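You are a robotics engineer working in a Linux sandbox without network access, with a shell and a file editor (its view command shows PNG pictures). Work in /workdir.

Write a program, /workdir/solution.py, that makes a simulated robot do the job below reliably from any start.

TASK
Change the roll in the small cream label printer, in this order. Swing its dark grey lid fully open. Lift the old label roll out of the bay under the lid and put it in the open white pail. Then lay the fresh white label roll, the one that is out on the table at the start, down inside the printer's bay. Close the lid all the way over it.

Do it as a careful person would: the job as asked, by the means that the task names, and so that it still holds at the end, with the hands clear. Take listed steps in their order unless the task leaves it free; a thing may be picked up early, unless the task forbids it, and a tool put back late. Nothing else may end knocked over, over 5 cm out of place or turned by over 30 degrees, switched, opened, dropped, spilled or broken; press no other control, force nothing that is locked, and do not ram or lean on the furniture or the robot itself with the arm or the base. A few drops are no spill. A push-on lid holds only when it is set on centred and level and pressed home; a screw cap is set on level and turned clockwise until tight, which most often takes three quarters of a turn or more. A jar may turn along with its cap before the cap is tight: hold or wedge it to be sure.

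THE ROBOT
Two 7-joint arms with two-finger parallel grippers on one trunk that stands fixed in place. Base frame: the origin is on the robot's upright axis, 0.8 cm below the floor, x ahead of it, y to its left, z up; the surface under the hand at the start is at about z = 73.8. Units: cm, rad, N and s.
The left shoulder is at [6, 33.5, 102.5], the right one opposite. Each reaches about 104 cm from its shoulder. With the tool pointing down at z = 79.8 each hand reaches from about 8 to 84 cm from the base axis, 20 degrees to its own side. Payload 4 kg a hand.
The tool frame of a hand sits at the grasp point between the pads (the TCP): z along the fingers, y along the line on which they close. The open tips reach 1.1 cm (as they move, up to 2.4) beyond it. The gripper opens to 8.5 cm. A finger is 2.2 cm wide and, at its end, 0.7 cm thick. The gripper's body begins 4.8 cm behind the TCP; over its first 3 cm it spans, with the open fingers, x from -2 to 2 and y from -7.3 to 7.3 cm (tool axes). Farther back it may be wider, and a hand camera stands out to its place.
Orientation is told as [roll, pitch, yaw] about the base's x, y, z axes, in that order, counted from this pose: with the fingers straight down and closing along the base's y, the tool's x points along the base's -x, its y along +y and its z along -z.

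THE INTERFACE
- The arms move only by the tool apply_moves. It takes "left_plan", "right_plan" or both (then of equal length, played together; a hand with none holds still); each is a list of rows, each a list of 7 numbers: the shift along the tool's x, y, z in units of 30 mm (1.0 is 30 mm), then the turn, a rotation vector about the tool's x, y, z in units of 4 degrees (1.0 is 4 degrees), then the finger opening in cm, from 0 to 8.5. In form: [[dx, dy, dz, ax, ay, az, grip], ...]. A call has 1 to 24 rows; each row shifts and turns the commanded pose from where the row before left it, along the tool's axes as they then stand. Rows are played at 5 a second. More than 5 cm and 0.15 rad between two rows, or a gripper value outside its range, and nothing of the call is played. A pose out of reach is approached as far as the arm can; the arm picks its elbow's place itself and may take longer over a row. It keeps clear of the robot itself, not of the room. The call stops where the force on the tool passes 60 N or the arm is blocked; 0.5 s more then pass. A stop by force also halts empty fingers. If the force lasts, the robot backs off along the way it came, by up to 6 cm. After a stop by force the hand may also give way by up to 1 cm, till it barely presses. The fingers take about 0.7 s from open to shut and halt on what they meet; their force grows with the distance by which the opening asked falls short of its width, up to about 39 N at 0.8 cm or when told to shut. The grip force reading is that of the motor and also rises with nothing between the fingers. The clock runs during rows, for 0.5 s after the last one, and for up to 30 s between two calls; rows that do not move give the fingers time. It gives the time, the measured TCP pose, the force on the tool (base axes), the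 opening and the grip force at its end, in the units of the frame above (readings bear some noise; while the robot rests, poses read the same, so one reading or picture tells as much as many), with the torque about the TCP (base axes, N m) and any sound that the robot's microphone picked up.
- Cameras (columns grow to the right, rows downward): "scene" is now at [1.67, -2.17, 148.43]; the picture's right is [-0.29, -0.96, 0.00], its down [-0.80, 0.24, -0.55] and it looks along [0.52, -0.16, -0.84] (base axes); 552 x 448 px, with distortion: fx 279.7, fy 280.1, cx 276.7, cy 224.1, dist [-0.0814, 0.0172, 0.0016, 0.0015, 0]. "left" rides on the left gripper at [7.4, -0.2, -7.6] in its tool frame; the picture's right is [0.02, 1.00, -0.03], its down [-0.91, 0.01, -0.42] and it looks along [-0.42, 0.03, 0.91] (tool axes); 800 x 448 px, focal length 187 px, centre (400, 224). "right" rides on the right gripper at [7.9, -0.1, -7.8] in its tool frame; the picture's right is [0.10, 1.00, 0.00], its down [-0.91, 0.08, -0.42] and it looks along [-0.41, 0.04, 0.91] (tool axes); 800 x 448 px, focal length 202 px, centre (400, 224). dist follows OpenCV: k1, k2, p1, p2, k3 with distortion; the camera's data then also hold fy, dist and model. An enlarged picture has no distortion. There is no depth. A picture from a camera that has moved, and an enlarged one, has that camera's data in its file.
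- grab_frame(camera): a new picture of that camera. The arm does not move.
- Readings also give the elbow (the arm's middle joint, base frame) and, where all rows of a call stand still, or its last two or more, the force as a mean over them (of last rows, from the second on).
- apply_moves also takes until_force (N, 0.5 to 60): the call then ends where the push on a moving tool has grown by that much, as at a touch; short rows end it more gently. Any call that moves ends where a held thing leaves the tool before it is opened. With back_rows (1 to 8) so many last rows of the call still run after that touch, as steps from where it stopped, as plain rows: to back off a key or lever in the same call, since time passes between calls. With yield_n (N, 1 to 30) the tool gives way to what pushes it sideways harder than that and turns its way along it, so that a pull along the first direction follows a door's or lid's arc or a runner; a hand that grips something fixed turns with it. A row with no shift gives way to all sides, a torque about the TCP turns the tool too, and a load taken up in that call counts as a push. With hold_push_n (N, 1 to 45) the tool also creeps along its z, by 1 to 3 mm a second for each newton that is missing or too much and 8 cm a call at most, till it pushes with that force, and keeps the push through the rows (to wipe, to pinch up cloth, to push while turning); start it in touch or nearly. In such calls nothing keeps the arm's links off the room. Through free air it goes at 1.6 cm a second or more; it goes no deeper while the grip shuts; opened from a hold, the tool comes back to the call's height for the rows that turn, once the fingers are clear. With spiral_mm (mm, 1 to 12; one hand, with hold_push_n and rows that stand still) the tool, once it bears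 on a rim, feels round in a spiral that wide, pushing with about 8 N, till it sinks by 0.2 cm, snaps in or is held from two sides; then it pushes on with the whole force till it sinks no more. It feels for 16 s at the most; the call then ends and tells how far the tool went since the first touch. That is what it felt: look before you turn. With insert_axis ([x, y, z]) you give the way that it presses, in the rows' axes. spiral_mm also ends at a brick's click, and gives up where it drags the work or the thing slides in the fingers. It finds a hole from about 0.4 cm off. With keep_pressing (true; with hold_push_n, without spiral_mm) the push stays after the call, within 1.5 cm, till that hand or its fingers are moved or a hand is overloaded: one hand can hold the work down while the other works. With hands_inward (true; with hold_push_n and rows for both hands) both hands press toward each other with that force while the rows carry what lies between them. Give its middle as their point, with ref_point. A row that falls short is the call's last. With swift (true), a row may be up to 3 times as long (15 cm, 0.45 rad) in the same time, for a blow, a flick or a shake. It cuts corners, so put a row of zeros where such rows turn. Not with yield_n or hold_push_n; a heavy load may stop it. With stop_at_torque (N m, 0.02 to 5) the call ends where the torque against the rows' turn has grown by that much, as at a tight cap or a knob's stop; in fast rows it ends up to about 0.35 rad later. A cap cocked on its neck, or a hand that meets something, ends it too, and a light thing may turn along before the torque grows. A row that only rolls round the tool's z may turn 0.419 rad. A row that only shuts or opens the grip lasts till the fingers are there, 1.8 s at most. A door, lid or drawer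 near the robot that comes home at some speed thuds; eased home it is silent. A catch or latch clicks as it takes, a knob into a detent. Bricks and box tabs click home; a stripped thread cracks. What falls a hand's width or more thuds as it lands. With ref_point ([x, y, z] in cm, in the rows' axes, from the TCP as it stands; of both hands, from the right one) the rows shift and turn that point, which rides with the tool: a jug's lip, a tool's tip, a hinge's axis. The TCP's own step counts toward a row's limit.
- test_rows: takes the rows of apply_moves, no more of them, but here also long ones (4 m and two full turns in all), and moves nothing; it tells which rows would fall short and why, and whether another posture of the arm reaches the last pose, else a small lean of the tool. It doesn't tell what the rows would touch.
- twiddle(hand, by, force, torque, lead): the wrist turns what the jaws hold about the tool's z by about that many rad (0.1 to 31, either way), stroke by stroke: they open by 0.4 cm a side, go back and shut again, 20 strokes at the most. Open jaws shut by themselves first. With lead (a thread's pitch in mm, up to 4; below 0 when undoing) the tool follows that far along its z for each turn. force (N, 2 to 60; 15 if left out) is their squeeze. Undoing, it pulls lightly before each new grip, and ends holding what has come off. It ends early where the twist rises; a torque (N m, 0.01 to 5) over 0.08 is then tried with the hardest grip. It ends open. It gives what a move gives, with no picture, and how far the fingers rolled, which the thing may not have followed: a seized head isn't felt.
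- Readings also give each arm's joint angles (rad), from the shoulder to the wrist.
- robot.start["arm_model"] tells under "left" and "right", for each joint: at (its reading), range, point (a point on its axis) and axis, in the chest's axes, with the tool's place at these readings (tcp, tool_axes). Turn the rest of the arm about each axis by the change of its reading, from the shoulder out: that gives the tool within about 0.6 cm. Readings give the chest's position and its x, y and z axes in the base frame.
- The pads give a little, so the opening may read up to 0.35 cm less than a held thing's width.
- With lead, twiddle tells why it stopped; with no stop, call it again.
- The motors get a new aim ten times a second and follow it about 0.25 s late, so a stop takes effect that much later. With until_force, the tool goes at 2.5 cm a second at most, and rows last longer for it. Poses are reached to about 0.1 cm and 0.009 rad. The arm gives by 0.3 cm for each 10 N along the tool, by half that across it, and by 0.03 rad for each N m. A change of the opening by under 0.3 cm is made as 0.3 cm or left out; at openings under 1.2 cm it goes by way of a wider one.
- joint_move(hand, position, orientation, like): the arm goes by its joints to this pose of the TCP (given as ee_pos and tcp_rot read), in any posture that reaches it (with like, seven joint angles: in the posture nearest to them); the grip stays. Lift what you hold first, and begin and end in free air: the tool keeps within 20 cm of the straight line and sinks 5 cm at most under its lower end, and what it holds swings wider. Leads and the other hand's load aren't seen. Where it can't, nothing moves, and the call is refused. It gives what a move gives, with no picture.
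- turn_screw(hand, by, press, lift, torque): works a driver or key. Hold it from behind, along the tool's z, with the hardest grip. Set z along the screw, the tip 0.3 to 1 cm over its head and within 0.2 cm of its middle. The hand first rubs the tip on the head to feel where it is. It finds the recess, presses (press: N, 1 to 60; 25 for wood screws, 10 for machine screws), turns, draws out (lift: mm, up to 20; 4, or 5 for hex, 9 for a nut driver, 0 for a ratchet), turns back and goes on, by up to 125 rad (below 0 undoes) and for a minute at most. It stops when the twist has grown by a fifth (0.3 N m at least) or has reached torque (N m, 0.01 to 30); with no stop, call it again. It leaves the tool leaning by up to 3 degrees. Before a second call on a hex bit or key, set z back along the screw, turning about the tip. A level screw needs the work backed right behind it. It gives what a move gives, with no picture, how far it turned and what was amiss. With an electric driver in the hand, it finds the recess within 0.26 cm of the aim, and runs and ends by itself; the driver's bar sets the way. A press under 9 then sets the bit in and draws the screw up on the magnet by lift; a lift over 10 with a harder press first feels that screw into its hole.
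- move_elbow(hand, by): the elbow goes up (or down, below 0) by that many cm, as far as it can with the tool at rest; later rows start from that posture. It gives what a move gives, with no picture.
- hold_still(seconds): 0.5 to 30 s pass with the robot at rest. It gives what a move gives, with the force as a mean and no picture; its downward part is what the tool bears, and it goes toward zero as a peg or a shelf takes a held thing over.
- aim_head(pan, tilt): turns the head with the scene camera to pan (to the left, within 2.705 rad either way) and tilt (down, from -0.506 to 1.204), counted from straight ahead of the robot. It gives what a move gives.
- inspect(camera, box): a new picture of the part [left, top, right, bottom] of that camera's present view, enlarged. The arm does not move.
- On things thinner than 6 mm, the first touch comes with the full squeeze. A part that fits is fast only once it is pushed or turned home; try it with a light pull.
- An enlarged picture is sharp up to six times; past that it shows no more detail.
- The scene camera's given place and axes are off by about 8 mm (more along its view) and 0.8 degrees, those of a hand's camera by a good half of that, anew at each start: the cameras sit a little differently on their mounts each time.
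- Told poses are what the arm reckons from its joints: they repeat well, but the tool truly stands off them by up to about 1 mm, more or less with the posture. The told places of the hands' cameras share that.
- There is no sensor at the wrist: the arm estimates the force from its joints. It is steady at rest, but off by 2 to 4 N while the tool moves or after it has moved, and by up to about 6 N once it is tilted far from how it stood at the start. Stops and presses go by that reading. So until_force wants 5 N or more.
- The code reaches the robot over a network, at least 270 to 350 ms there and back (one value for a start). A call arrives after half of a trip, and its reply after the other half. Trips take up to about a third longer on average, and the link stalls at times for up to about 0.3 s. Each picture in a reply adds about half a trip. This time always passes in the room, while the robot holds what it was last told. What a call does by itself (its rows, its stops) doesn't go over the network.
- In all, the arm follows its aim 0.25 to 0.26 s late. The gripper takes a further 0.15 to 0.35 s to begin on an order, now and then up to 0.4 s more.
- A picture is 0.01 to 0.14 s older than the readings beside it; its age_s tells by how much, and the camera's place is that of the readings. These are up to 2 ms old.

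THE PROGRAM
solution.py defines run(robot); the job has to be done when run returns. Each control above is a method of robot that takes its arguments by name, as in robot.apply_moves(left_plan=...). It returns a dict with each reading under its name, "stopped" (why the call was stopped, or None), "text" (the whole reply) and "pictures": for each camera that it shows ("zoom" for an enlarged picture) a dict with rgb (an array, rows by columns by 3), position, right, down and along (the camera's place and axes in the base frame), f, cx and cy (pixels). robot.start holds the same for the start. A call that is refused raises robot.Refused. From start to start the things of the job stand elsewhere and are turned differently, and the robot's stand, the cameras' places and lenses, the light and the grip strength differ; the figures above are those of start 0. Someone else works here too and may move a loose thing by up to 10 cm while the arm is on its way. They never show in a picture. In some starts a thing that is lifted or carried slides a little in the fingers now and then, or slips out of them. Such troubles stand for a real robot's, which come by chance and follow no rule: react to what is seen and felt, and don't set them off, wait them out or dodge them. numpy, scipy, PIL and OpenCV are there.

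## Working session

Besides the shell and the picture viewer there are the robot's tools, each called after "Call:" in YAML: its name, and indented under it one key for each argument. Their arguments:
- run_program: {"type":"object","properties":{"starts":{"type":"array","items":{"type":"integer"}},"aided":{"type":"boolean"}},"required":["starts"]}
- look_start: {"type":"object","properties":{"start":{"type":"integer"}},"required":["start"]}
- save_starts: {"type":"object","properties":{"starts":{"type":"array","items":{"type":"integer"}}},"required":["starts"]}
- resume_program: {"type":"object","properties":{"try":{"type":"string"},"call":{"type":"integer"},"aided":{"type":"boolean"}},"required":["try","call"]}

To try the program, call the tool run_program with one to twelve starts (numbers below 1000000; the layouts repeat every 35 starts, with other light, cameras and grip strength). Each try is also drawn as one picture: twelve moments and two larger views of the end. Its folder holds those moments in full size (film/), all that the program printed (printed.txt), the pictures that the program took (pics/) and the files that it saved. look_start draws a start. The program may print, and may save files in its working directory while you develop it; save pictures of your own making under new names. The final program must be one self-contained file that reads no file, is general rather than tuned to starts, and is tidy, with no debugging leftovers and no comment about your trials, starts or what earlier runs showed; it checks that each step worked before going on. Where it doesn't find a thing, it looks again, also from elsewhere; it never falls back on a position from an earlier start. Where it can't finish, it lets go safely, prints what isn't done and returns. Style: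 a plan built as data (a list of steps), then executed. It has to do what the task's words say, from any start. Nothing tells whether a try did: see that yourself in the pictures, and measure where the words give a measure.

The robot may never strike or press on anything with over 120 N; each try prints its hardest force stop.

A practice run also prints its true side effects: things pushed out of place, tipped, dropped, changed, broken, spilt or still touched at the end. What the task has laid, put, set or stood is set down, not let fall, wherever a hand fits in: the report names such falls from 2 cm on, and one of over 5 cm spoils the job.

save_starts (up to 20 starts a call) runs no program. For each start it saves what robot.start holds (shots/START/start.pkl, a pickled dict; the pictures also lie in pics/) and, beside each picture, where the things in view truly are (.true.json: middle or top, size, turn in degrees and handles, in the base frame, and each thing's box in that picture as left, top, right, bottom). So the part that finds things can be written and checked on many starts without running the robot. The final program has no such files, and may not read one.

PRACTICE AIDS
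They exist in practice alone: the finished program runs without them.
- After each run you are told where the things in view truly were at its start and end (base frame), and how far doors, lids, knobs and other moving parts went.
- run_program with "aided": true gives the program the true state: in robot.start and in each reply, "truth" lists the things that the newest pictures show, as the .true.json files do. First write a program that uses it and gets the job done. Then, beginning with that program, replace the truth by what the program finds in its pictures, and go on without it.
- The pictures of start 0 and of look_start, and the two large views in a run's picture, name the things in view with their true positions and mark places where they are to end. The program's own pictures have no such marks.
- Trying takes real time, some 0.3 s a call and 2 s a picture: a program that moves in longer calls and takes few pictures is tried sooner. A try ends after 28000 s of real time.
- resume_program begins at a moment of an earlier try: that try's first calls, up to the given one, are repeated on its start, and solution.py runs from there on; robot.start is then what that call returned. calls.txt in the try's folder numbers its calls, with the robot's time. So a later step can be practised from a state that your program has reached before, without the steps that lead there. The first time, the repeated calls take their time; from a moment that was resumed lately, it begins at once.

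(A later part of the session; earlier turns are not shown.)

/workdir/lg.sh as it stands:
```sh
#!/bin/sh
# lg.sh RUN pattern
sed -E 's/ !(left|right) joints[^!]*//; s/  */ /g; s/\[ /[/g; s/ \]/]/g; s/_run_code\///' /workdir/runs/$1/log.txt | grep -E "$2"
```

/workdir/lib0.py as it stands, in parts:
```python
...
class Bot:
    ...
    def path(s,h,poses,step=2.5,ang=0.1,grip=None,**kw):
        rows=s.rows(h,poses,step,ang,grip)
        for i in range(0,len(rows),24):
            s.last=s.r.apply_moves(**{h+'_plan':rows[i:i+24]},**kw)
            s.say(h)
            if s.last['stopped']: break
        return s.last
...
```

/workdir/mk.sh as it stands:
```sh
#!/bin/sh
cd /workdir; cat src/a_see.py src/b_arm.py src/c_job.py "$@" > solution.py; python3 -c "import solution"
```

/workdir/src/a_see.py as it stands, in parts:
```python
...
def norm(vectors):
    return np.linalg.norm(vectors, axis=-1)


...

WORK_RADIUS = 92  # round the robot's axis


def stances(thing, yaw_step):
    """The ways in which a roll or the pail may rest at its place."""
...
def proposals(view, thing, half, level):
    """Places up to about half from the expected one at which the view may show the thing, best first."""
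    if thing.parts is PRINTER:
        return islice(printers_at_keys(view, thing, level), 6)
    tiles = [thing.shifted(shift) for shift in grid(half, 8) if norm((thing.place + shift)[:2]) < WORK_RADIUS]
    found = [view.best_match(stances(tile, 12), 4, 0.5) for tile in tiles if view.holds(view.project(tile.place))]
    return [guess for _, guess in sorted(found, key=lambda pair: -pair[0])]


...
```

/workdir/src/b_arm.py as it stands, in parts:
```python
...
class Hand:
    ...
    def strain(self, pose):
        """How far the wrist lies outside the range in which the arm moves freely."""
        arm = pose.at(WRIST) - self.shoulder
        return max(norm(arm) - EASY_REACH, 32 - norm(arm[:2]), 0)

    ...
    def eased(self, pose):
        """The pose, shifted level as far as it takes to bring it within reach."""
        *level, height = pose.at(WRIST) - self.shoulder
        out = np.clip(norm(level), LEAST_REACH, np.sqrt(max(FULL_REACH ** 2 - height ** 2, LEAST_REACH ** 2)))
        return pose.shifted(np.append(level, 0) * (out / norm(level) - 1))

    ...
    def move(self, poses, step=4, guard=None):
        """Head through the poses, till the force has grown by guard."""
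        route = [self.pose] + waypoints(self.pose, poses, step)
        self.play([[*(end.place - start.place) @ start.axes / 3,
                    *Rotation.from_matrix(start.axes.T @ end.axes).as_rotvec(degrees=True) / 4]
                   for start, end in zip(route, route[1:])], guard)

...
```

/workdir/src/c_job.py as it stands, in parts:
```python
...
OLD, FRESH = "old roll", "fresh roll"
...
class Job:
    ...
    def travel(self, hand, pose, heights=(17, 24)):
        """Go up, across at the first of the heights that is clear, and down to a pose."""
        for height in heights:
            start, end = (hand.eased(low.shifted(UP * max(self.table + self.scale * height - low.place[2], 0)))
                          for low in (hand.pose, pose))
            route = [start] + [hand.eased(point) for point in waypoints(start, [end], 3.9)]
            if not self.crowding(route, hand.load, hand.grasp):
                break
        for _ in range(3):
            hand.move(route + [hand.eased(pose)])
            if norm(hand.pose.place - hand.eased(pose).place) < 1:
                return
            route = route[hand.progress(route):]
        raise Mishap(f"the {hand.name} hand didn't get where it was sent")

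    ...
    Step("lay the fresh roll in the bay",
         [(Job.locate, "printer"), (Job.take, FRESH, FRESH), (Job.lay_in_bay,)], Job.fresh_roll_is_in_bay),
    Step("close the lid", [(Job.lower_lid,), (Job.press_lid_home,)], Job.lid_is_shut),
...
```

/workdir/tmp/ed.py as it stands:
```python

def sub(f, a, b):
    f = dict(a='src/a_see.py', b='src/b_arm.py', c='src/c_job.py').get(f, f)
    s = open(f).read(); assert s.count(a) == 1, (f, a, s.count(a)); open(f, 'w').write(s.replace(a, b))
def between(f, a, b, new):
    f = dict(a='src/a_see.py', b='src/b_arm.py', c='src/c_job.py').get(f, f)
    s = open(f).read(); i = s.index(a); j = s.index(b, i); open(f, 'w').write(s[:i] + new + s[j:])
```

Call:
run_program:
  starts: [0,8,12,21]
  aided: true

```text
start 0: the program ran to its end; ended at 394 s after 201 calls; force stops 0; side effects: printer was pushed out of place; label roll is still touched; printer is still touched; printer lid is still touched; label roll does not stay where it was left; printer does not stay where it was left; picture: runs/023_start0/film.png
truly, at the start (base frame, cm): printer lid middle [75.7, -0.6, 85.2], turned to 18.2 degrees (shut 0.0, open 105.0); label roll middle [74.3, -0.5, 78.5], turned -5.0 degrees; small pail middle [35.6, -14.6, 80.3], turned -61.0 degrees; label roll middle [58.3, 17.0, 76.8], turned -130.0 degrees
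truly, at the end (base frame, cm): printer lid middle [81.4, 19.8, 93.9], turned to 105.0 degrees (shut 0.0, open 105.0); label roll middle [36.2, -14.4, 77.6], turned -163.0 degrees; small pail middle [35.6, -14.6, 80.3], turned -61.0 degrees; label roll middle [70.8, 20.2, 86.8], turned -143.0 degrees; printer roll bay top [71.4, 19.6, 83.2], turned -98.0 degrees; label printer middle [66.7, 20.7, 86.1], turned -98.0 degrees; print key middle [63.4, 19.2, 91.0], slid to -0.0 (shut 0.0, open 0.3); label printer cord middle [92.1, 9.1, 79.9]; label printer plug middle [107.9, 2.2, 81.0], turned -96.0 degrees; sealer arm middle [84.0, -42.6, 92.3], turned to -22.0 degrees (shut -22.0, open 0.0)
truly, parts that move: printer lid turns from 0 (shut) to 105 (open) degrees: 18.2 at the start, 18.1 to 105 on the way, 105 at the end; sealer arm turns from -22 (shut) to 0 (open) degrees: -22 at the start, -22 to -22 on the way, -22 at the end; printer switch turns from -12 (shut) to 12 (open) degrees: -12 at the start, -12 to -12 on the way, -12 at the end; print key slides from 0 (shut) to 3 (open) mm: -0 at the start, -0 to -0 on the way, -0 at the end
TEST drop:old:take/nudge:0.5 drop:fresh:tip_over/travel:0.3
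Trying to put the old roll in the pail: the old roll has left the fingers.
Trying to lay the fresh roll in the bay: the left hand didn't get where it was sent.
Trying to lay the fresh roll in the bay: the left hand didn't get where it was sent.
Trying to lay the fresh roll in the bay: the left hand didn't get where it was sent.
Trying to lay the fresh roll in the bay: the left hand didn't get where it was sent.
Trying to lay the fresh roll in the bay: the left hand didn't get where it was sent.
Trying to let go and take the hands away: the left hand didn't get where it was sent.
Trying to let go and take the hands away: the left hand didn't get where it was sent.
Trying to let go and take the hands away: the left hand didn't get where it was sent.
Trying to let go and take the hands away: the left hand didn't get where it was sent.
Trying to let go and take the hands away: the left hand didn't get where it was sent.
Not done: lay the fresh roll in the bay; close the lid; take the hands away

start 8: the program ran to its end; ended at 549 s after 300 calls; force stops 0; side effects: none; picture: runs/023_start8/film.png
truly, at the start (base frame, cm): printer lid middle [76.1, -0.2, 91.9], turned to 14.5 degrees (shut 0.0, open 105.0); label roll middle [74.8, 0.0, 85.0], turned -6.0 degrees; small pail middle [35.1, -38.4, 87.0], turned 73.0 degrees; label roll middle [54.8, 15.8, 83.1], turned -128.0 degrees
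truly, at the end (base frame, cm): printer lid middle [85.0, -0.8, 93.9], turned to 105.0 degrees (shut 0.0, open 105.0); label roll middle [35.3, -38.2, 83.5], turned 8.0 degrees; small pail middle [35.2, -38.4, 87.0], turned 73.0 degrees; label roll middle [75.0, 0.1, 84.6], turned -107.0 degrees; printer roll bay top [75.5, 0.1, 81.3], turned -95.0 degrees; sealer arm middle [84.5, -45.8, 99.9], turned to -22.0 degrees (shut -22.0, open 0.0)
truly, parts that move: printer lid turns from 0 (shut) to 105 (open) degrees: 14.5 at the start, 14.4 to 105 on the way, 105 at the end; sealer arm turns from -22 (shut) to 0 (open) degrees: -22 at the start, -22 to -22 on the way, -22 at the end; printer switch turns from -12 (shut) to 12 (open) degrees: -12 at the start, -12 to -12 on the way, -12 at the end; print key slides from 0 (shut) to 3 (open) mm: -0 at the start, -0 to -0 on the way, -0 at the end
TEST drop:old:approach/travel:0.15 drop:fresh:approach/travel:0.1
Trying to put the old roll in the pail: the old roll has left the fingers.
Trying to lay the fresh roll in the bay: the fresh roll has left the fingers.
Trying to lay the fresh roll in the bay: it doesn't look done.
Trying to lay the fresh roll in the bay: it doesn't look done.
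Trying to lay the fresh roll in the bay: the fingers have missed the fresh roll.
Trying to lay the fresh roll in the bay: it doesn't look done.
Not done: lay the fresh roll in the bay; close the lid; take the hands away

start 12: the program ran to its end; ended at 496 s after 277 calls; force stops 0; side effects: none; picture: runs/023_start12/film.png
truly, at the start (base frame, cm): printer lid middle [79.4, 4.1, 80.1], turned to 9.7 degrees (shut 0.0, open 105.0); label roll middle [78.5, 4.1, 74.4], turned -1.0 degrees; small pail middle [40.9, -39.4, 76.1], turned -31.0 degrees; label roll middle [42.8, 30.4, 72.7], turned 20.0 degrees; printer switch middle [70.8, 6.9, 77.6], turned to -12.0 degrees (shut -12.0, open 12.0); print key middle [70.7, 1.7, 77.6], slid to -0.0 (shut 0.0, open 0.3)
truly, at the end (base frame, cm): printer lid middle [86.4, 4.7, 82.3], turned to 105.0 degrees (shut 0.0, open 105.0); label roll middle [41.4, -39.5, 73.5], turned -5.0 degrees; small pail middle [40.9, -39.4, 76.1], turned -31.0 degrees; label roll middle [77.9, 6.2, 74.0], turned 42.0 degrees; printer roll bay top [77.9, 5.0, 71.1], turned -92.0 degrees
truly, parts that move: printer lid turns from 0 (shut) to 105 (open) degrees: 9.7 at the start, 9.5 to 105 on the way, 105 at the end; printer switch turns from -12 (shut) to 12 (open) degrees: -12 at the start, -12 to -12 on the way, -12 at the end; print key slides from 0 (shut) to 3 (open) mm: -0 at the start, -0 to -0 on the way, -0 at the end; sealer arm turns from -22 (shut) to 0 (open) degrees: -22 at the start, -22 to -22 on the way, -22 at the end
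TEST drop:old:approach/travel:0.45 drop:fresh:approach/travel:0.5
Trying to put the old roll in the pail: the old roll has left the fingers.
Trying to lay the fresh roll in the bay: the fresh roll has left the fingers.
Trying to lay the fresh roll in the bay: it doesn't look done.
Trying to lay the fresh roll in the bay: the fingers have missed the fresh roll.
Trying to lay the fresh roll in the bay: the fingers have missed the fresh roll.
Trying to lay the fresh roll in the bay: the fingers have missed the fresh roll.
Not done: lay the fresh roll in the bay; close the lid; take the hands away

start 21: the program ran to its end; ended at 423 s after 233 calls; force stops 0; side effects: label roll is still touched; picture: runs/023_start21/film.png
truly, at the start (base frame, cm): printer lid middle [77.0, 0.3, 92.7], turned to 16.7 degrees (shut 0.0, open 105.0); label roll middle [75.6, 0.4, 85.5], turned -5.0 degrees; small pail middle [31.5, -50.8, 87.4], turned 94.0 degrees; label roll middle [55.3, 27.6, 83.5], turned -64.0 degrees
truly, at the end (base frame, cm): printer lid middle [86.0, -0.7, 94.5], turned to 105.0 degrees (shut 0.0, open 105.0); label roll middle [-5.4, -19.7, 77.8], turned -5.0 degrees; small pail middle [31.5, -50.8, 87.4], turned 94.0 degrees; label roll middle [55.3, 27.6, 83.5], turned -64.0 degrees; printer roll bay top [76.3, 0.3, 81.7], turned -96.0 degrees; sealer arm middle [86.4, -46.0, 100.6], turned to -22.0 degrees (shut -22.0, open 0.0)
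truly, parts that move: printer lid turns from 0 (shut) to 105 (open) degrees: 16.7 at the start, 16.5 to 105 on the way, 105 at the end; sealer arm turns from -22 (shut) to 0 (open) degrees: -22 at the start, -22 to -22 on the way, -22 at the end; printer switch turns from -12 (shut) to 12 (open) degrees: -12 at the start, -12 to -12 on the way, -12 at the end; print key slides from 0 (shut) to 3 (open) mm: -0 at the start, -0 to -0 on the way, -0 at the end
TEST drop:old:approach/travel:0.45 drop:fresh:tip_over/travel:0.6
Trying to put the old roll in the pail: the old roll has left the fingers.
Trying to put the old roll in the pail: the right hand didn't get where it was sent.
Trying to put the old roll in the pail: the right hand didn't get where it was sent.
Trying to put the old roll in the pail: the right hand didn't get where it was sent.
Trying to put the old roll in the pail: the right hand didn't get where it was sent.
Not done: put the old roll in the pail; lay the fresh roll in the bay; close the lid; take the hands away
```

```bash
cd /workdir && ./lg.sh 023_start0 '.' | awk '$1>=262 && $1<=345' | uniq -f3 | cut -c1-175 | head -42
```

```text
262 M find/look/travel l [52.4 17.9 95.7] F [-1 1 -1] w 8.51 0 q [0.2 0.4 -0.2 1.7 0.2 0.8 -0.3]
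262 V 57 find/look/sight left roll sup 0.98 [58.3 17. 76.9] yaw 1.7 s 0.968 p 0.0 err [-0.05 -0. 0.09] -130.0 0
265 M take/grip l [52.4 17.9 95.7] F [-1 1 -1] w 8.12 0 q [0.2 0.4 -0.2 1.7 0.2 0.8 -0.3]
267 M take/approach/travel l [57.7 17. 85.8] F [0 2 0] w 8.12 0 q [0.3 0.6 -0. 1.8 0.3 0.5 -0.6]
267 V 58 take/approach/confirmed left roll sup 0.97 [58.3 17. 76.9] yaw 1.9 s 0.968 p 0.0 err [-0.05 0.02 0.09] -130.0 0
269 M take/approach/go l [57.6 17.1 85.6] F [-1 0 -1] w 8.12 0 q [0.3 0.6 -0. 1.8 0.3 0.5 -0.6]
271 M take/go l [57.7 17. 81.8] F [-1 1 1] w 8.12 0 q [0.4 0.7 -0. 1.8 0.3 0.4 -0.6]
273 M take/grip l [57.7 17. 81.8] F [-1 1 1] w 7.31 0 q [0.4 0.7 -0. 1.8 0.3 0.4 -0.6]
275 M take l [57.7 17. 79.7] F [-1 1 0] w 7.31 0 q [0.4 0.7 0. 1.8 0.3 0.3 -0.6]
276 M grab/seize/grip l [57.7 17. 79.7] F [-1 2 0] w 6.88 38 q [0.4 0.7 0. 1.8 0.3 0.3 -0.6]
279 M take/nudge l [57.7 17. 87.8] F [0 2 -2] w 6.88 39 q [0.3 0.5 -0. 1.8 0.3 0.6 -0.6]
282 M lay_in_bay/approach/travel l [73.7 -0.4 90.5] F [-2 2 -3] w 6.88 38 q [0.5 1. -0.1 0.8 0.2 1.1 -0.5]
282 V 60 lay_in_bay/approach/confirmed left printer sup 0.96 [80.6 -1.1 81.9] yaw -5.7 s 0.968 p 104.9 err [0. 0.05 0.16] lid 105.0
283 M lay_in_bay/approach/go l [73.8 -0.4 90.7] F [-1 1 -3] w 6.88 39 q [0.5 1. -0.1 0.8 0.2 1.1 -0.5]
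283 V 62 lay_in_bay/regauge/confirmed left roll sup 0.89 [74.4 -0.5 87.8] yaw -95.0 s 0.968 p 0.0 err [-0.06 -0.01 0.13] -139.0 2
283 V 63 lay_in_bay/regauge/confirmed left roll sup 0.88 [74.4 -0.5 87.8] yaw -96.5 s 0.968 p 0.0 err [-0.08 0.03 0.06] -139.0 2
283 V 64 lay_in_bay/regauge/confirmed left roll sup 0.45 [74.5 -0.5 87.] yaw -95.3 s 0.968 p 0.0 err [-0. 0.01 -0.69] -139.0 2
283 V 65 lay_in_bay/regauge/confirmed left roll sup 0.38 [74.5 -0.4 86.2] yaw -95.5 s 0.968 p 0.0 err [0.03 0.12 -1.46] -139.0 2
283 V 66 lay_in_bay/regauge/confirmed left roll sup 0.44 [74.4 -0.2 85.7] yaw -95.2 s 0.968 p 0.0 err [-0.08 0.34 -2.03] -139.0 2
283 V 67 lay_in_bay/regauge/confirmed left roll sup 0.89 [74.4 -0.5 87.8] yaw -95.0 s 0.968 p 0.0 err [-0.06 -0.01 0.13] -139.0 2
286 M lay_in_bay/go l [73.8 -0.5 88.8] F [-1 -1 -1] w 6.88 38 q [0.5 1. -0.1 0.8 0.3 1. -0.5]
289 M lay_in_bay/set_down/go l [73.9 -0.4 83.3] F [-1 1 -1] w 6.88 38 q [0.5 1. -0.1 0.9 0.3 0.9 -0.6]
292 M lay_in_bay/set_down l [73.8 -0.5 82.1] F [0 -3 0] w 6.88 38 q [0.5 1.1 -0.1 0.9 0.3 0.9 -0.5] !stopped in row 9 (left hand): the force on the tool changed by as much as 
294 M lay_in_bay/set_down l [73.8 -0.5 82.1] F [-1 -2 1] w 6.88 38 q [0.5 1.1 -0.1 0.9 0.3 0.9 -0.6] !stopped in row 5 (left hand): the force on the tool changed by as much as
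296 M lay_in_bay/set_down l [73.8 -0.5 81.9] F [-1 -2 0] w 6.88 39 q [0.5 1.1 -0.1 0.9 0.3 0.9 -0.5] !stopped in row 5 (left hand): the force on the tool changed by as much as
301 M lay_in_bay/set_down/grip l [73.8 -0.5 81.9] F [0 -3 2] w 6.88 0 q [0.5 1.1 -0.1 0.9 0.3 0.9 -0.5]
305 M lay_in_bay/nudge l [72.4 0.4 82.] F [1 0 -6] w 6.88 0 q [0.5 1.1 -0.1 0.8 0.2 1. -0.5] !stops so far: 1 !stopped in row 10 (left hand): the arm was blocked (hand on some
307 M look/park/travel l [70.5 1.3 82.3] F [2 0 -13] w 6.88 0 q [0.5 1.2 -0.1 0.6 0.2 1.3 -0.5] !stops so far: 2 !stopped in row 5 (left hand): the arm was blocked (hand on so
308 M look/park/travel l [70.3 1.4 82.5] F [3 1 -7] w 6.88 0 q [0.5 1.2 -0. 0.6 0.2 1.3 -0.4] !stops so far: 3 !stopped in row 5 (left hand): the arm was blocked (hand on some
310 M look/park/travel l [70.2 1.8 82.3] F [4 0 -10] w 6.88 0 q [0.5 1.2 -0. 0.5 0.2 1.4 -0.4] !stops so far: 4 !stopped in row 5 (left hand): the arm was blocked (hand on som
310 P Trying to lay the fresh roll in the bay: the left hand didn't get where it was sent.
313 M back_off/nudge l [69.6 2.2 82.3] F [5 1 -8] w 6.92 0 q [0.5 1.2 -0. 0.5 0.2 1.5 -0.4] !stops so far: 5 !stopped in row 4 (left hand): the arm was blocked (hand on someth
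314 M look/park/travel l [66.3 5. 82.6] F [-9 13 43] w 6.88 0 q [0.5 1.1 0. 0.6 0.2 1.4 -0.5] !stops so far: 6 !stopped in row 5 (left hand): the arm was blocked (hand on some
316 M look/park/travel l [67.2 7.2 88.7] F [9 1 -16] w 6.92 0 q [0.5 1.1 -0. 0.6 0.2 1.5 -0.4] !stops so far: 7 !stopped in row 6 (left hand): the arm was blocked (hand on som
318 M look/park/travel l [67.1 6.5 89.5] F [10 1 -16] w 6.92 0 q [0.5 1. 0. 0.7 0.2 1.5 -0.4] !stops so far: 8 !stopped in row 5 (left hand): the arm was blocked (hand on some
318 P Trying to lay the fresh roll in the bay: the left hand didn't get where it was sent.
321 M back_off/nudge l [67.2 7. 87.7] F [9 0 -16] w 6.92 0 q [0.5 1.1 0. 0.6 0.2 1.6 -0.4] !stops so far: 9 !stopped in row 4 (left hand): the arm was blocked (hand on somethi
323 M look/park/travel l [67.5 9.5 91.2] F [7 -3 -15] w 6.92 0 q [0.5 1. 0. 0.7 0.2 1.5 -0.4] !stops so far: 10 !stopped in row 6 (left hand): the arm was blocked (hand on som
325 M look/park/travel l [67.7 13. 89.4] F [7 -2 -17] w 6.92 0 q [0.4 0.9 0. 0.9 0.2 1.3 -0.3] !stops so far: 11 !stopped in row 6 (left hand): the arm was blocked (hand on so
327 M look/park/travel l [67.6 11.2 88.3] F [6 -6 -10] w 6.92 0 q [0.4 1. 0. 0.8 0.2 1.4 -0.4] !stops so far: 12 !stopped in row 6 (left hand): the arm was blocked (hand on so
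327 P Trying to lay the fresh roll in the bay: the left hand didn't get where it was sent.
328 M back_off/nudge l [68. 11.8 91.8] F [15 -2 -19] w 6.92 0 q [0.4 1. 0. 0.7 0.2 1.5 -0.3] !stops so far: 12
```

View /workdir/runs/023_start0/film.png

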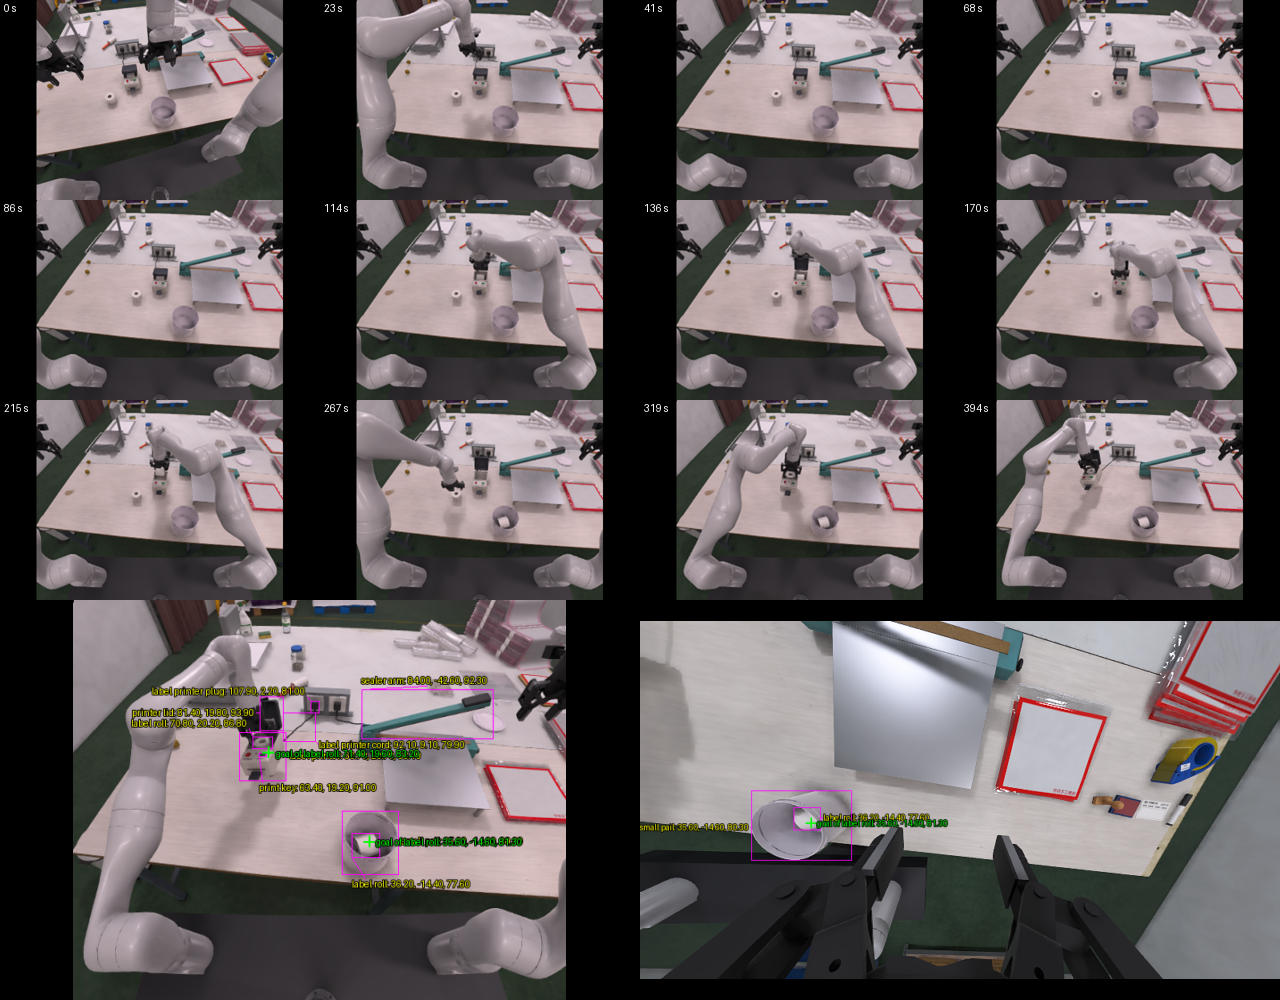

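```bash
cd /workdir && grep -c tip_over runs/023_start{0,8,12}/log.txt; for n in 8 12; do echo == $n; ./lg.sh 023_start$n ' P | V .*(find|sweep).* roll |grab|set_down/grip' | awk '$1>=160 && $1<=275' | cut -c1-135 | head -12; done; echo == 21; ./lg.sh 023_start21 '.' | awk '$1>=170 && $1<=260 && !($2=="V" && $8<0.6)' | cut -c1-190 | head -22
```

```text
runs/023_start0/log.txt:1
runs/023_start8/log.txt:0
runs/023_start12/log.txt:0
== 8
160 M grab/seize/grip r [74.4 0. 87.8] F [1 1 1] w 6.44 45 q [0.5 1. 0. 0.8 0.2 1.1 -0.7]
169 P Trying to put the old roll in the pail: the old roll has left the fingers.
187 V 38 find/look/sight right roll sup 0.82 [67.7 -11. 83.1] yaw -97.0 s 1.049 p 0.0 err [0.05 0.05 0.03] 72.0 180
187 V 39 find/look/sight right roll sup 0.43 [49.4 -28.1 83.9] yaw 99.9 s 1.049 p 90.0 err [-18.16 -17.07 0.85] 72.0 180
187 V 40 find/look/sight right roll sup 0.59 [61.9 -1.9 84.2] yaw 173.0 s 1.049 p 90.0 err [-5.7 9.09 1.08] 72.0 180
204 M grab/seize/grip r [67.3 -11.5 85.9] F [3 0 0] w 7.43 46 q [0. 0.9 -0.4 1.3 0.1 0.8 0.7]
225 M set_in_pail/set_down/grip r [35.7 -38.3 87.1] F [3 2 0] w 7.88 0 q [-0.3 0.2 -0.1 2.3 0. 0.5 0.1]
253 V 54 find/look/sight left roll sup 0.99 [54.7 15.9 83.2] yaw -0.1 s 1.049 p 0.0 err [-0.08 0.07 0.08] -128.0 0
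267 M grab/seize/grip l [54.2 15.9 85.9] F [2 2 0] w 7.49 45 q [0.4 0.5 -0.1 1.9 0.4 0.5 -0.7]
272 P Trying to lay the fresh roll in the bay: the fresh roll has left the fingers.
== 12
171 M grab/seize/grip r [77.8 4.2 77.3] F [-2 0 1] w 5.75 97 q [0.6 1.2 0.1 0.8 0.3 0.8 -0.8]
179 P Trying to put the old roll in the pail: the old roll has left the fingers.
197 V 36 find/look/sight right roll sup 0.43 [56.2 -24.5 73.2] yaw 178.9 s 0.930 p 90.0 err [-0.72 -18.84 0.13] -3.0 90
197 V 37 find/look/sight right roll sup 0.42 [39.6 -38.5 73.3] yaw 126.8 s 0.930 p 90.0 err [-17.28 -32.77 0.24] -3.0 90
197 V 38 find/look/sight right roll sup 0.34 [55.9 -37.4 73.2] yaw 177.9 s 0.930 p 90.0 err [-1.02 -31.66 0.08] -3.0 90
202 V 39 find/look/sight right roll sup 0.33 [41.1 -35.4 74.] yaw 86.3 s 0.930 p 90.0 err [-15.76 -29.74 0.91] -3.0 90
202 V 40 find/look/sight right roll sup 0.39 [56.1 -25.1 73.6] yaw -0.2 s 0.930 p 90.0 err [-0.82 -19.37 0.54] -3.0 90
202 V 41 find/look/sight right roll sup 0.35 [55.7 -37.8 73.5] yaw 177.1 s 0.930 p 90.0 err [-1.18 -32.11 0.39] -3.0 90
212 V 42 <genexpr>/sweep/sight scene roll sup 0.73 [52.6 -5.8 72.9] yaw 94.8 s 0.930 p 90.0 err [-4.29 -0.13 -0.21] -3.0 90
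212 V 43 <genexpr>/sweep/sight scene roll sup 0.57 [81.5 5.7 75.2] yaw 93.6 s 0.930 p 90.0 err [24.64 11.41 2.1] -3.0 90
212 V 44 <genexpr>/sweep/sight scene roll sup 0.23 [81.9 6.4 74.5] yaw 86.8 s 0.930 p 90.0 err [25.05 12.09 1.38] -3.0 90
212 V 45 <genexpr>/sweep/sight scene roll sup 0.47 [70.1 2.4 73.3] yaw 98.3 s 0.930 p 90.0 err [13.24 8.06 0.2] -3.0 90
== 21
170 M set_in_pail/approach/travel r [44.1 -36.8 102.6] F [1 0 1] w 5.42 0 q [0.1 0.1 0.2 1.9 0. 1. -0.1]
170 P Trying to put the old roll in the pail: the old roll has left the fingers.
172 M back_off/nudge r [44.2 -36.9 107.6] F [-1 -2 0] w 5.42 0 q [0.1 0. 0.2 1.7 0. 1.2 -0.2]
174 M find/look/travel r [30.9 -50.6 114.3] F [-1 1 0] w 5.42 0 q [-0.2 0. 0.4 1.5 0. 1.7 0.3]
174 V 31 find/look/sight right pail sup 0.97 [31.2 -50.7 80.] yaw 0.0 s 1.070 p 0.0 err [-0.27 0.09 -0.12] 94.0 0
177 M old_roll_is_in_pail/look/travel r [30.9 -50.6 104.3] F [0 0 1] w 5.42 0 q [-0.2 0.1 0.4 1.8 -0. 1.3 0.3]
181 M old_roll_is_in_pail/look/travel r [17.7 -56.4 97.8] F [0 -3 2] w 5.42 0 q [0.3 -0.7 1.7 2.1 -0.1 1.1 1.8]
186 M find/look/travel r [30.9 -50.6 114.2] F [-1 -1 2] w 5.42 0 q [-0.4 0. 0.2 1.5 0. 1.7 0.3]
186 V 34 find/look/sight right pail sup 0.97 [31.2 -50.7 80.] yaw 0.0 s 1.070 p 0.0 err [-0.28 0.08 -0.12] 94.0 0
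189 M find/look/travel r [40.7 -36.6 103.4] F [-1 -1 1] w 5.42 0 q [-0.1 0.1 -0. 1.8 -0. 1.2 0.1]
195 M find/look/travel r [40.5 -39.6 103.2] F [0 0 -1] w 5.42 0 q [-0.3 0.1 0. 1.8 -0.1 1.1 1.]
200 M sweep/park/travel r [50.9 -52. 116.9] F [-1 0 0] w 5.42 0 q [-0.3 0.3 0.2 1.1 -0. 1.5 0.4]
201 M park/unwind/bend r [51. -51.9 116.9] F [-1 -1 1] w 5.42 0 q [-0.4 0.3 0. 1.1 -0. 1.5 0.4]
203 V 41 <genexpr>/sweep/sight scene roll sup 0.68 [-4.9 -18.6 82.5] yaw -4.5 s 1.070 p 90.0 err [0.48 1.08 4.74] -5.0 90
203 V 43 <genexpr>/sweep/sight scene roll sup 0.60 [58.2 29.1 86.1] yaw 27.4 s 1.070 p 90.0 err [2.86 1.49 2.64] -64.0 0
221 M find/look/travel r [0.9 -39.3 102.7] F [1 -2 0] w 5.42 0 q [-2.1 -0. 0.2 2.2 0. 1.6 3.1] !right hand out of reach, approached as far as the arm can: row 22 (row 22: the arm would meet 
222 M find/look/travel r [0.9 -39.3 102.7] F [1 -2 0] w 5.42 0 q [-2.1 -0. 0.2 2.1 0. 1.6 3.1] !right hand out of reach, approached as far as the arm can: row 1 (row 1: joint 7 at its end (1
223 M find/look/travel r [0.9 -39.3 102.7] F [1 -2 0] w 5.42 0 q [-2.1 -0. 0.2 2.1 0. 1.6 3.1] !right hand out of reach, approached as far as the arm can: row 1 (row 1: joint 7 at its end (1
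224 M find/look/travel r [0.9 -39.3 102.7] F [1 -2 0] w 5.42 0 q [-2.1 -0. 0.2 2.1 0. 1.6 3.1] !right hand out of reach, approached as far as the arm can: row 1 (row 1: joint 7 at its end (1
224 P Trying to put the old roll in the pail: the right hand didn't get where it was sent.
225 M back_off/nudge r [0.8 -39.3 107.8] F [1 -3 0] w 5.42 0 q [-2. -0.1 0.2 2. 0. 1.8 3.]
230 M find/look/travel r [30.8 -50.5 114.4] F [-1 0 2] w 5.42 0 q [-1.5 0.1 -0.9 1.5 0.1 1.7 0.3]
```

```bash
cd /workdir && cat > tmp/e6.py <<'E'
import sys; sys.path.insert(0,'tmp')
from ed import *
sub('c','''         [(Job.locate, "printer"), (Job.take, FRESH, FRESH), (Job.lay_in_bay,)], Job.fresh_roll_is_in_bay),''',
'''         [(Job.locate, "printer"), (Job.tip_over, FRESH), (Job.take, FRESH, FRESH), (Job.lay_in_bay,)],
         Job.fresh_roll_is_in_bay),''')
sub('c','hand.move(route + [hand.eased(pose)])','hand.move(route + [hand.eased(pose)], step=2 if hand.load else 4)')
sub('b','32 - norm(arm[:2]), 0)','32 - norm(arm[:2]), 20 - arm[0], 0)')
sub('a',"WORK_RADIUS = 92  # round the robot's axis\n\n\n",'''def in_work_area(point):
    return point[0] > 20 and norm(point[:2]) < 92


''')
sub('a','if norm((thing.place + shift)[:2]) < WORK_RADIUS]','if in_work_area(thing.place + shift)]')
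E
python3 tmp/e6.py && python3 mkinj.py 0=drop:fresh:tip_over/travel:0.3 8=drop:fresh:approach/travel:0.1 12=drop:fresh:approach/travel:0.5 21=drop:old:approach/travel:0.45,drop:fresh:tip_over/travel:0.6 && ./mk.sh src/z_dev.py src/z_inj.py && echo ok
```

```text
ok
```

Call:
run_program:
  starts: [0,8,12,21]
  aided: true

```text
start 0: the program ran to its end; ended at 385 s after 188 calls; force stops 0; side effects: none; picture: runs/024_start0/film.png
truly, at the start (base frame, cm): printer lid middle [75.7, -0.6, 85.2], turned to 18.2 degrees (shut 0.0, open 105.0); label roll middle [74.3, -0.5, 78.5], turned -5.0 degrees; small pail middle [35.6, -14.6, 80.3], turned -61.0 degrees; label roll middle [58.3, 17.0, 76.8], turned -130.0 degrees
truly, at the end (base frame, cm): printer lid middle [74.2, -0.2, 83.5], turned to -0.0 degrees (shut 0.0, open 105.0); label roll middle [36.2, -14.3, 77.6], turned -163.0 degrees; small pail middle [35.6, -14.6, 80.3], turned -61.0 degrees; label roll middle [72.6, -0.9, 78.6], turned -108.0 degrees; printer roll bay top [74.2, -0.2, 75.1], turned -106.0 degrees; sealer arm middle [84.0, -42.6, 92.3], turned to -22.0 degrees (shut -22.0, open 0.0)
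truly, parts that move: printer lid turns from 0 (shut) to 105 (open) degrees: 18.2 at the start, -0 to 105 on the way, -0 at the end; sealer arm turns from -22 (shut) to 0 (open) degrees: -22 at the start, -22 to -22 on the way, -22 at the end; printer switch turns from -12 (shut) to 12 (open) degrees: -12 at the start, -12 to -12 on the way, -12 at the end; print key slides from 0 (shut) to 3 (open) mm: -0 at the start, -0 to -0 on the way, -0 at the end
TEST drop:fresh:tip_over/travel:0.3
Trying to lay the fresh roll in the bay: the left hand was held up on its way.
The roll is changed.

start 8: the program ran to its end; ended at 431 s after 227 calls; force stops 0; side effects: none; picture: runs/024_start8/film.png
truly, at the start (base frame, cm): printer lid middle [76.1, -0.2, 91.9], turned to 14.5 degrees (shut 0.0, open 105.0); label roll middle [74.8, 0.0, 85.0], turned -6.0 degrees; small pail middle [35.1, -38.4, 87.0], turned 73.0 degrees; label roll middle [54.8, 15.8, 83.1], turned -128.0 degrees
truly, at the end (base frame, cm): printer lid middle [75.6, -0.1, 90.4], turned to -0.0 degrees (shut 0.0, open 105.0); label roll middle [36.0, -38.4, 84.0], turned 175.0 degrees; small pail middle [35.1, -38.4, 87.0], turned 73.0 degrees; label roll middle [75.7, -0.2, 85.1], turned 175.0 degrees; printer roll bay top [75.6, -0.1, 81.3], turned -95.0 degrees; sealer arm middle [84.5, -45.8, 99.9], turned to -22.0 degrees (shut -22.0, open 0.0)
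truly, parts that move: printer lid turns from 0 (shut) to 105 (open) degrees: 14.5 at the start, -0 to 105 on the way, -0 at the end; sealer arm turns from -22 (shut) to 0 (open) degrees: -22 at the start, -22 to -22 on the way, -22 at the end; printer switch turns from -12 (shut) to 12 (open) degrees: -12 at the start, -12 to -12 on the way, -12 at the end; print key slides from 0 (shut) to 3 (open) mm: -0 at the start, -0 to -0 on the way, -0 at the end
TEST drop:fresh:approach/travel:0.1
Trying to lay the fresh roll in the bay: the fresh roll has left the fingers.
The roll is changed.

start 12: the program ran to its end; ended at 420 s after 215 calls; force stops 0; side effects: none; picture: runs/024_start12/film.png
truly, at the start (base frame, cm): printer lid middle [79.4, 4.1, 80.1], turned to 9.7 degrees (shut 0.0, open 105.0); label roll middle [78.5, 4.1, 74.4], turned -1.0 degrees; small pail middle [40.9, -39.4, 76.1], turned -31.0 degrees; label roll middle [42.8, 30.4, 72.7], turned 20.0 degrees; printer switch middle [70.8, 6.9, 77.6], turned to -12.0 degrees (shut -12.0, open 12.0); print key middle [70.7, 1.7, 77.6], slid to -0.0 (shut 0.0, open 0.3)
truly, at the end (base frame, cm): printer lid middle [79.3, 4.4, 79.2], turned to -0.0 degrees (shut 0.0, open 105.0); label roll middle [41.0, -39.5, 73.5], turned 175.0 degrees; small pail middle [40.9, -39.4, 76.1], turned -31.0 degrees; printer roll bay top [79.3, 4.4, 71.1], turned -90.0 degrees
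truly, parts that move: printer lid turns from 0 (shut) to 105 (open) degrees: 9.7 at the start, -0 to 105 on the way, -0 at the end; printer switch turns from -12 (shut) to 12 (open) degrees: -12 at the start, -12 to -12 on the way, -12 at the end; print key slides from 0 (shut) to 3 (open) mm: -0 at the start, -0 to -0 on the way, -0 at the end; sealer arm turns from -22 (shut) to 0 (open) degrees: -22 at the start, -22 to -22 on the way, -22 at the end
TEST drop:fresh:approach/travel:0.5
Trying to lay the fresh roll in the bay: the fresh roll has left the fingers.
The roll is changed.

start 21: the program ran to its end; ended at 691 s after 449 calls; force stops 0; side effects: label roll was dropped, not set down; picture: runs/024_start21/film.png
truly, at the start (base frame, cm): printer lid middle [77.0, 0.3, 92.7], turned to 16.7 degrees (shut 0.0, open 105.0); label roll middle [75.6, 0.4, 85.5], turned -5.0 degrees; small pail middle [31.5, -50.8, 87.4], turned 94.0 degrees; label roll middle [55.3, 27.6, 83.5], turned -64.0 degrees
truly, at the end (base frame, cm): 
truly, parts that move: printer lid turns from 0 (shut) to 105 (open) degrees: 16.7 at the start, 16.6 to 105 on the way, 105 at the end; sealer arm turns from -22 (shut) to 0 (open) degrees: -22 at the start, -22 to -22 on the way, -22 at the end; printer switch turns from -12 (shut) to 12 (open) degrees: -12 at the start, -12 to -12 on the way, -12 at the end; print key slides from 0 (shut) to 3 (open) mm: -0 at the start, -0 to -0 on the way, -0 at the end
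TEST drop:old:approach/travel:0.45 drop:fresh:tip_over/travel:0.6
Trying to put the old roll in the pail: the old roll has left the fingers.
Trying to lay the fresh roll in the bay: the fresh roll has left the fingers.
Trying to lay the fresh roll in the bay: the fresh roll is nowhere to be seen.
Trying to lay the fresh roll in the bay: the fresh roll isn't where it was.
Trying to lay the fresh roll in the bay: the right hand was held up on its way.
Trying to lay the fresh roll in the bay: the right hand was held up on its way.
Not done: lay the fresh roll in the bay; close the lid; take the hands away
```

```bash
cd /workdir && ./lg.sh 024_start0 '.' | awk '$1>=232 && $1<=300' | grep -v regauge | cut -c1-165 | head -24; echo; ./lg.sh 024_start21 ' P | V .* roll |tip_over/travel|grab' | grep -v regauge | awk '$1>=170 && !($2=="V" && $8<0.64)' | cut -c1-150 | head -32
```

```text
233 M grab/seize/grip l [58.4 17.1 77.2] F [-2 0 -1] w 6.88 38 q [-0.7 1.4 -1. 1.5 0.2 0.7 1.7]
236 M tip_over/travel l [58.3 16.9 80.7] F [0 0 0] w 8.51 0 q [-0.1 0.9 -0.5 1.5 0.4 0.9 1.]
237 M tip_over/travel l [58.3 16.9 80.7] F [-1 0 0] w 6.83 38 q [-0.1 0.9 -0.5 1.5 0.4 0.9 1.]
239 M tip_over/set_down/go l [58.3 16.7 80.2] F [1 1 0] w 6.83 39 q [0.3 0.9 -0.3 1.3 0.6 1.1 0.8] !stopped in row 5 (left hand): the force on the tool changed by as
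241 M tip_over/set_down/go l [58.4 16.6 79.8] F [1 0 -1] w 6.83 38 q [0.4 1. -0.2 1.2 0.6 1.3 0.7] !stopped in row 3 (left hand): the force on the tool changed by as
243 M tip_over/set_down/go l [58.3 16.7 79.6] F [0 2 1] w 6.83 38 q [0.5 1.1 -0.2 1.1 0.7 1.4 0.7] !stopped in row 2 (left hand): the force on the tool changed by as
243 P Trying to lay the fresh roll in the bay: the left hand was held up on its way.
244 M back_off/nudge l [58.3 16.8 84.7] F [-1 0 -3] w 6.83 39 q [0.5 1. -0.2 1.1 0.6 1.5 0.7]
249 M find/look/travel l [47.8 5.5 98.7] F [-1 1 -3] w 6.83 39 q [1.3 0.2 0.6 2.1 0.8 0.3 -1.3]
249 V 53 find/look/sight left printer sup 0.54 [80.5 -0.8 81.9] yaw -3.5 s 0.967 p 90.2 err [0.03 0.24 0.17] lid 105.0
256 M find/look/travel l [57.1 21. 97.6] F [-2 -1 -3] w 6.83 38 q [-0.9 0.8 -1.3 1.9 0.6 0.4 0.4]
256 V 54 find/look/sight left printer sup 0.87 [80.6 -1.1 81.9] yaw -4.8 s 0.967 p 105.1 err [0.08 -0.09 0.17] lid 105.0
263 M lay_in_bay/approach/travel l [74.5 -0.7 88.] F [-1 1 0] w 6.83 39 q [0.4 1. -0.3 0.8 0.5 1.1 -0.6]
263 V 55 lay_in_bay/approach/confirmed left printer sup 0.97 [80.5 -1.1 81.9] yaw -4.8 s 0.967 p 105.1 err [0.01 -0.07 0.17] lid 105.0
263 V 56 lay_in_bay/approach/confirmed left printer sup 0.97 [80.5 -1.1 81.9] yaw -4.8 s 0.967 p 105.1 err [0.01 -0.07 0.17] lid 105.0
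264 M lay_in_bay/approach/go l [74.6 -0.6 88.1] F [-2 -1 -1] w 6.83 38 q [0.4 1. -0.3 0.8 0.5 1.1 -0.6]
267 M lay_in_bay/go l [74.5 -0.6 86.3] F [-1 1 -1] w 6.83 38 q [0.4 1.1 -0.3 0.8 0.5 1. -0.6]
270 M lay_in_bay/set_down/go l [74.5 -0.6 80.8] F [-1 -1 1] w 6.83 38 q [0.4 1.1 -0.3 0.9 0.5 0.9 -0.7]
272 M lay_in_bay/set_down l [74.5 -0.6 80.8] F [-1 0 0] w 6.83 38 q [0.4 1.1 -0.3 0.9 0.5 0.9 -0.7] !stopped in row 4 (left hand): the force on the tool changed by a
274 M lay_in_bay/set_down l [74.6 -0.6 80.8] F [-1 0 0] w 6.83 38 q [0.4 1.1 -0.3 0.8 0.5 0.9 -0.7] !stopped in row 4 (left hand): the force on the tool changed by a
276 M lay_in_bay/set_down l [74.5 -0.6 80.8] F [0 0 0] w 6.83 38 q [0.4 1.1 -0.3 0.9 0.5 0.9 -0.7] !stopped in row 5 (left hand): the force on the tool changed by as
281 M lay_in_bay/set_down/grip l [74.5 -0.6 80.8] F [-1 0 0] w 6.83 0 q [0.4 1.1 -0.3 0.8 0.5 0.9 -0.7]
285 M lay_in_bay/nudge l [72.9 0.1 80.9] F [1 0 -6] w 6.83 0 q [0.4 1.1 -0.3 0.8 0.5 1.1 -0.6] !stops so far: 1 !stopped in row 10 (left hand): the arm was blocked (
287 M look/park/travel l [70.6 1.2 81.9] F [4 0 -5] w 6.88 0 q [0.4 1.2 -0.3 0.6 0.4 1.3 -0.5] !stops so far: 2 !stopped in row 6 (left hand): the arm was blocked (h

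171 P Trying to put the old roll in the pail: the old roll has left the fingers.
190 V 39 find/look/sight right roll sup 0.93 [57.7 -16.3 83.5] yaw -99.6 s 1.069 p 0.0 err [-0.12 -0.03 0.01] -147.0 0
195 V 40 take/approach/confirmed right roll sup 0.97 [57.7 -16.4 83.5] yaw -100.9 s 1.069 p 0.0 err [-0.09 -0.06 -0.03] -147.0 0
195 V 41 take/approach/confirmed right roll sup 0.97 [57.7 -16.4 83.5] yaw -100.9 s 1.069 p 0.0 err [-0.09 -0.06 -0.03] -147.0 0
204 M grab/seize/grip r [57.1 -16.4 86.2] F [1 -2 2] w 7.6 71 q [0.4 0.6 0.1 1.8 0.2 0.5 -0.5]
242 V 51 old_roll_is_in_pail/look/sight right roll sup 0.96 [31.7 -51. 84.] yaw 89.2 s 1.069 p 0.0 err [-0.09 -0.04 0.07] -160.0 0
258 V 53 find/look/sight left roll sup 0.97 [55.3 27.4 83.4] yaw -1.5 s 1.069 p 0.0 err [0.02 -0.16 -0.07] -64.0 0
265 V 54 tip_over/approach/confirmed left roll sup 0.80 [55.3 27.5 83.5] yaw -2.4 s 1.069 p 0.0 err [0.03 -0.12 -0.04] -64.0 0
265 V 55 tip_over/approach/confirmed left roll sup 0.80 [55.3 27.5 83.5] yaw -2.4 s 1.069 p 0.0 err [0.03 -0.12 -0.04] -64.0 0
272 M grab/seize/grip l [55.4 27.5 83.9] F [0 3 7] w 7.56 72 q [-0.8 1.2 -0.8 1.5 -0.2 1. 2.]
276 M tip_over/travel l [55.4 27. 87.6] F [-1 2 -1] w 8.53 0 q [0.3 0.7 -0.2 1.5 0.6 1.2 0.9]
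278 M tip_over/travel l [55.3 27. 87.5] F [-1 2 0] w 6.85 35 q [0.3 0.7 -0.2 1.5 0.6 1.2 0.9]
278 P Trying to lay the fresh roll in the bay: the fresh roll has left the fingers.
336 V 74 <genexpr>/sweep/sight scene roll sup 0.69 [68.7 -1.6 83.9] yaw 264.7 s 1.069 p 0.0 err [36.91 49.42 0.04] -160.0 0
418 P Trying to lay the fresh roll in the bay: the fresh roll is nowhere to be seen.
549 V 175 find/look/sight left roll sup 0.66 [53.1 26.8 93.4] yaw 303.9 s 1.069 p 90.0 err [1.86 -4.08 -15.16] 5.0 52
569 V 188 <genexpr>/sweep/sight scene roll sup 0.69 [68.7 -1.6 83.9] yaw 432.0 s 1.069 p 0.0 err [36.92 49.4 -0.] -160.0 0
605 V 203 find/look/sight left roll sup 0.67 [75.3 -1.6 84.6] yaw 156.2 s 1.069 p 90.0 err [2.81 -2.59 -17.07] 40.0 60
605 V 204 find/look/sight left roll sup 0.70 [87.9 -4.5 85.5] yaw 178.6 s 1.069 p 90.0 err [15.38 -5.48 -16.22] 40.0 60
613 P Trying to lay the fresh roll in the bay: the fresh roll isn't where it was.
630 V 208 fresh_roll_is_in_bay/look/sight right roll sup 0.92 [77.6 -0.7 85.] yaw 84.4 s 1.069 p 0.0 err [-0.05 -0.12 0.04] 113.0 180
639 V 210 find/look/sight right roll sup 0.90 [77.5 -0.7 85.] yaw 156.6 s 1.069 p 0.0 err [-0.08 -0.14 0.02] 113.0 180
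645 V 211 tip_over/approach/confirmed right roll sup 0.95 [77.6 -0.8 85.] yaw 155.8 s 1.069 p 0.0 err [0.01 -0.15 -0.02] 113.0 180
645 V 212 tip_over/approach/confirmed right roll sup 0.95 [77.6 -0.8 85.] yaw 155.8 s 1.069 p 0.0 err [0.01 -0.15 -0.02] 113.0 180
652 P Trying to lay the fresh roll in the bay: the right hand was held up on its way.
662 V 214 fresh_roll_is_in_bay/look/sight right roll sup 0.92 [77.6 -0.7 85.] yaw 85.8 s 1.069 p 0.0 err [-0.01 -0.03 0.02] 113.0 180
670 V 216 find/look/sight right roll sup 0.89 [77.6 -0.7 85.] yaw 155.9 s 1.069 p 0.0 err [-0.02 -0.05 0.04] 113.0 180
676 V 217 tip_over/approach/confirmed right roll sup 0.96 [77.7 -0.8 85.] yaw 156.5 s 1.069 p 0.0 err [0.05 -0.07 -0.] 113.0 180
676 V 218 tip_over/approach/confirmed right roll sup 0.96 [77.7 -0.8 85.] yaw 156.5 s 1.069 p 0.0 err [0.05 -0.07 -0.] 113.0 180
682 P Trying to lay the fresh roll in the bay: the right hand was held up on its way.
690 P Not done: lay the fresh roll in the bay; close the lid; take the hands away
```

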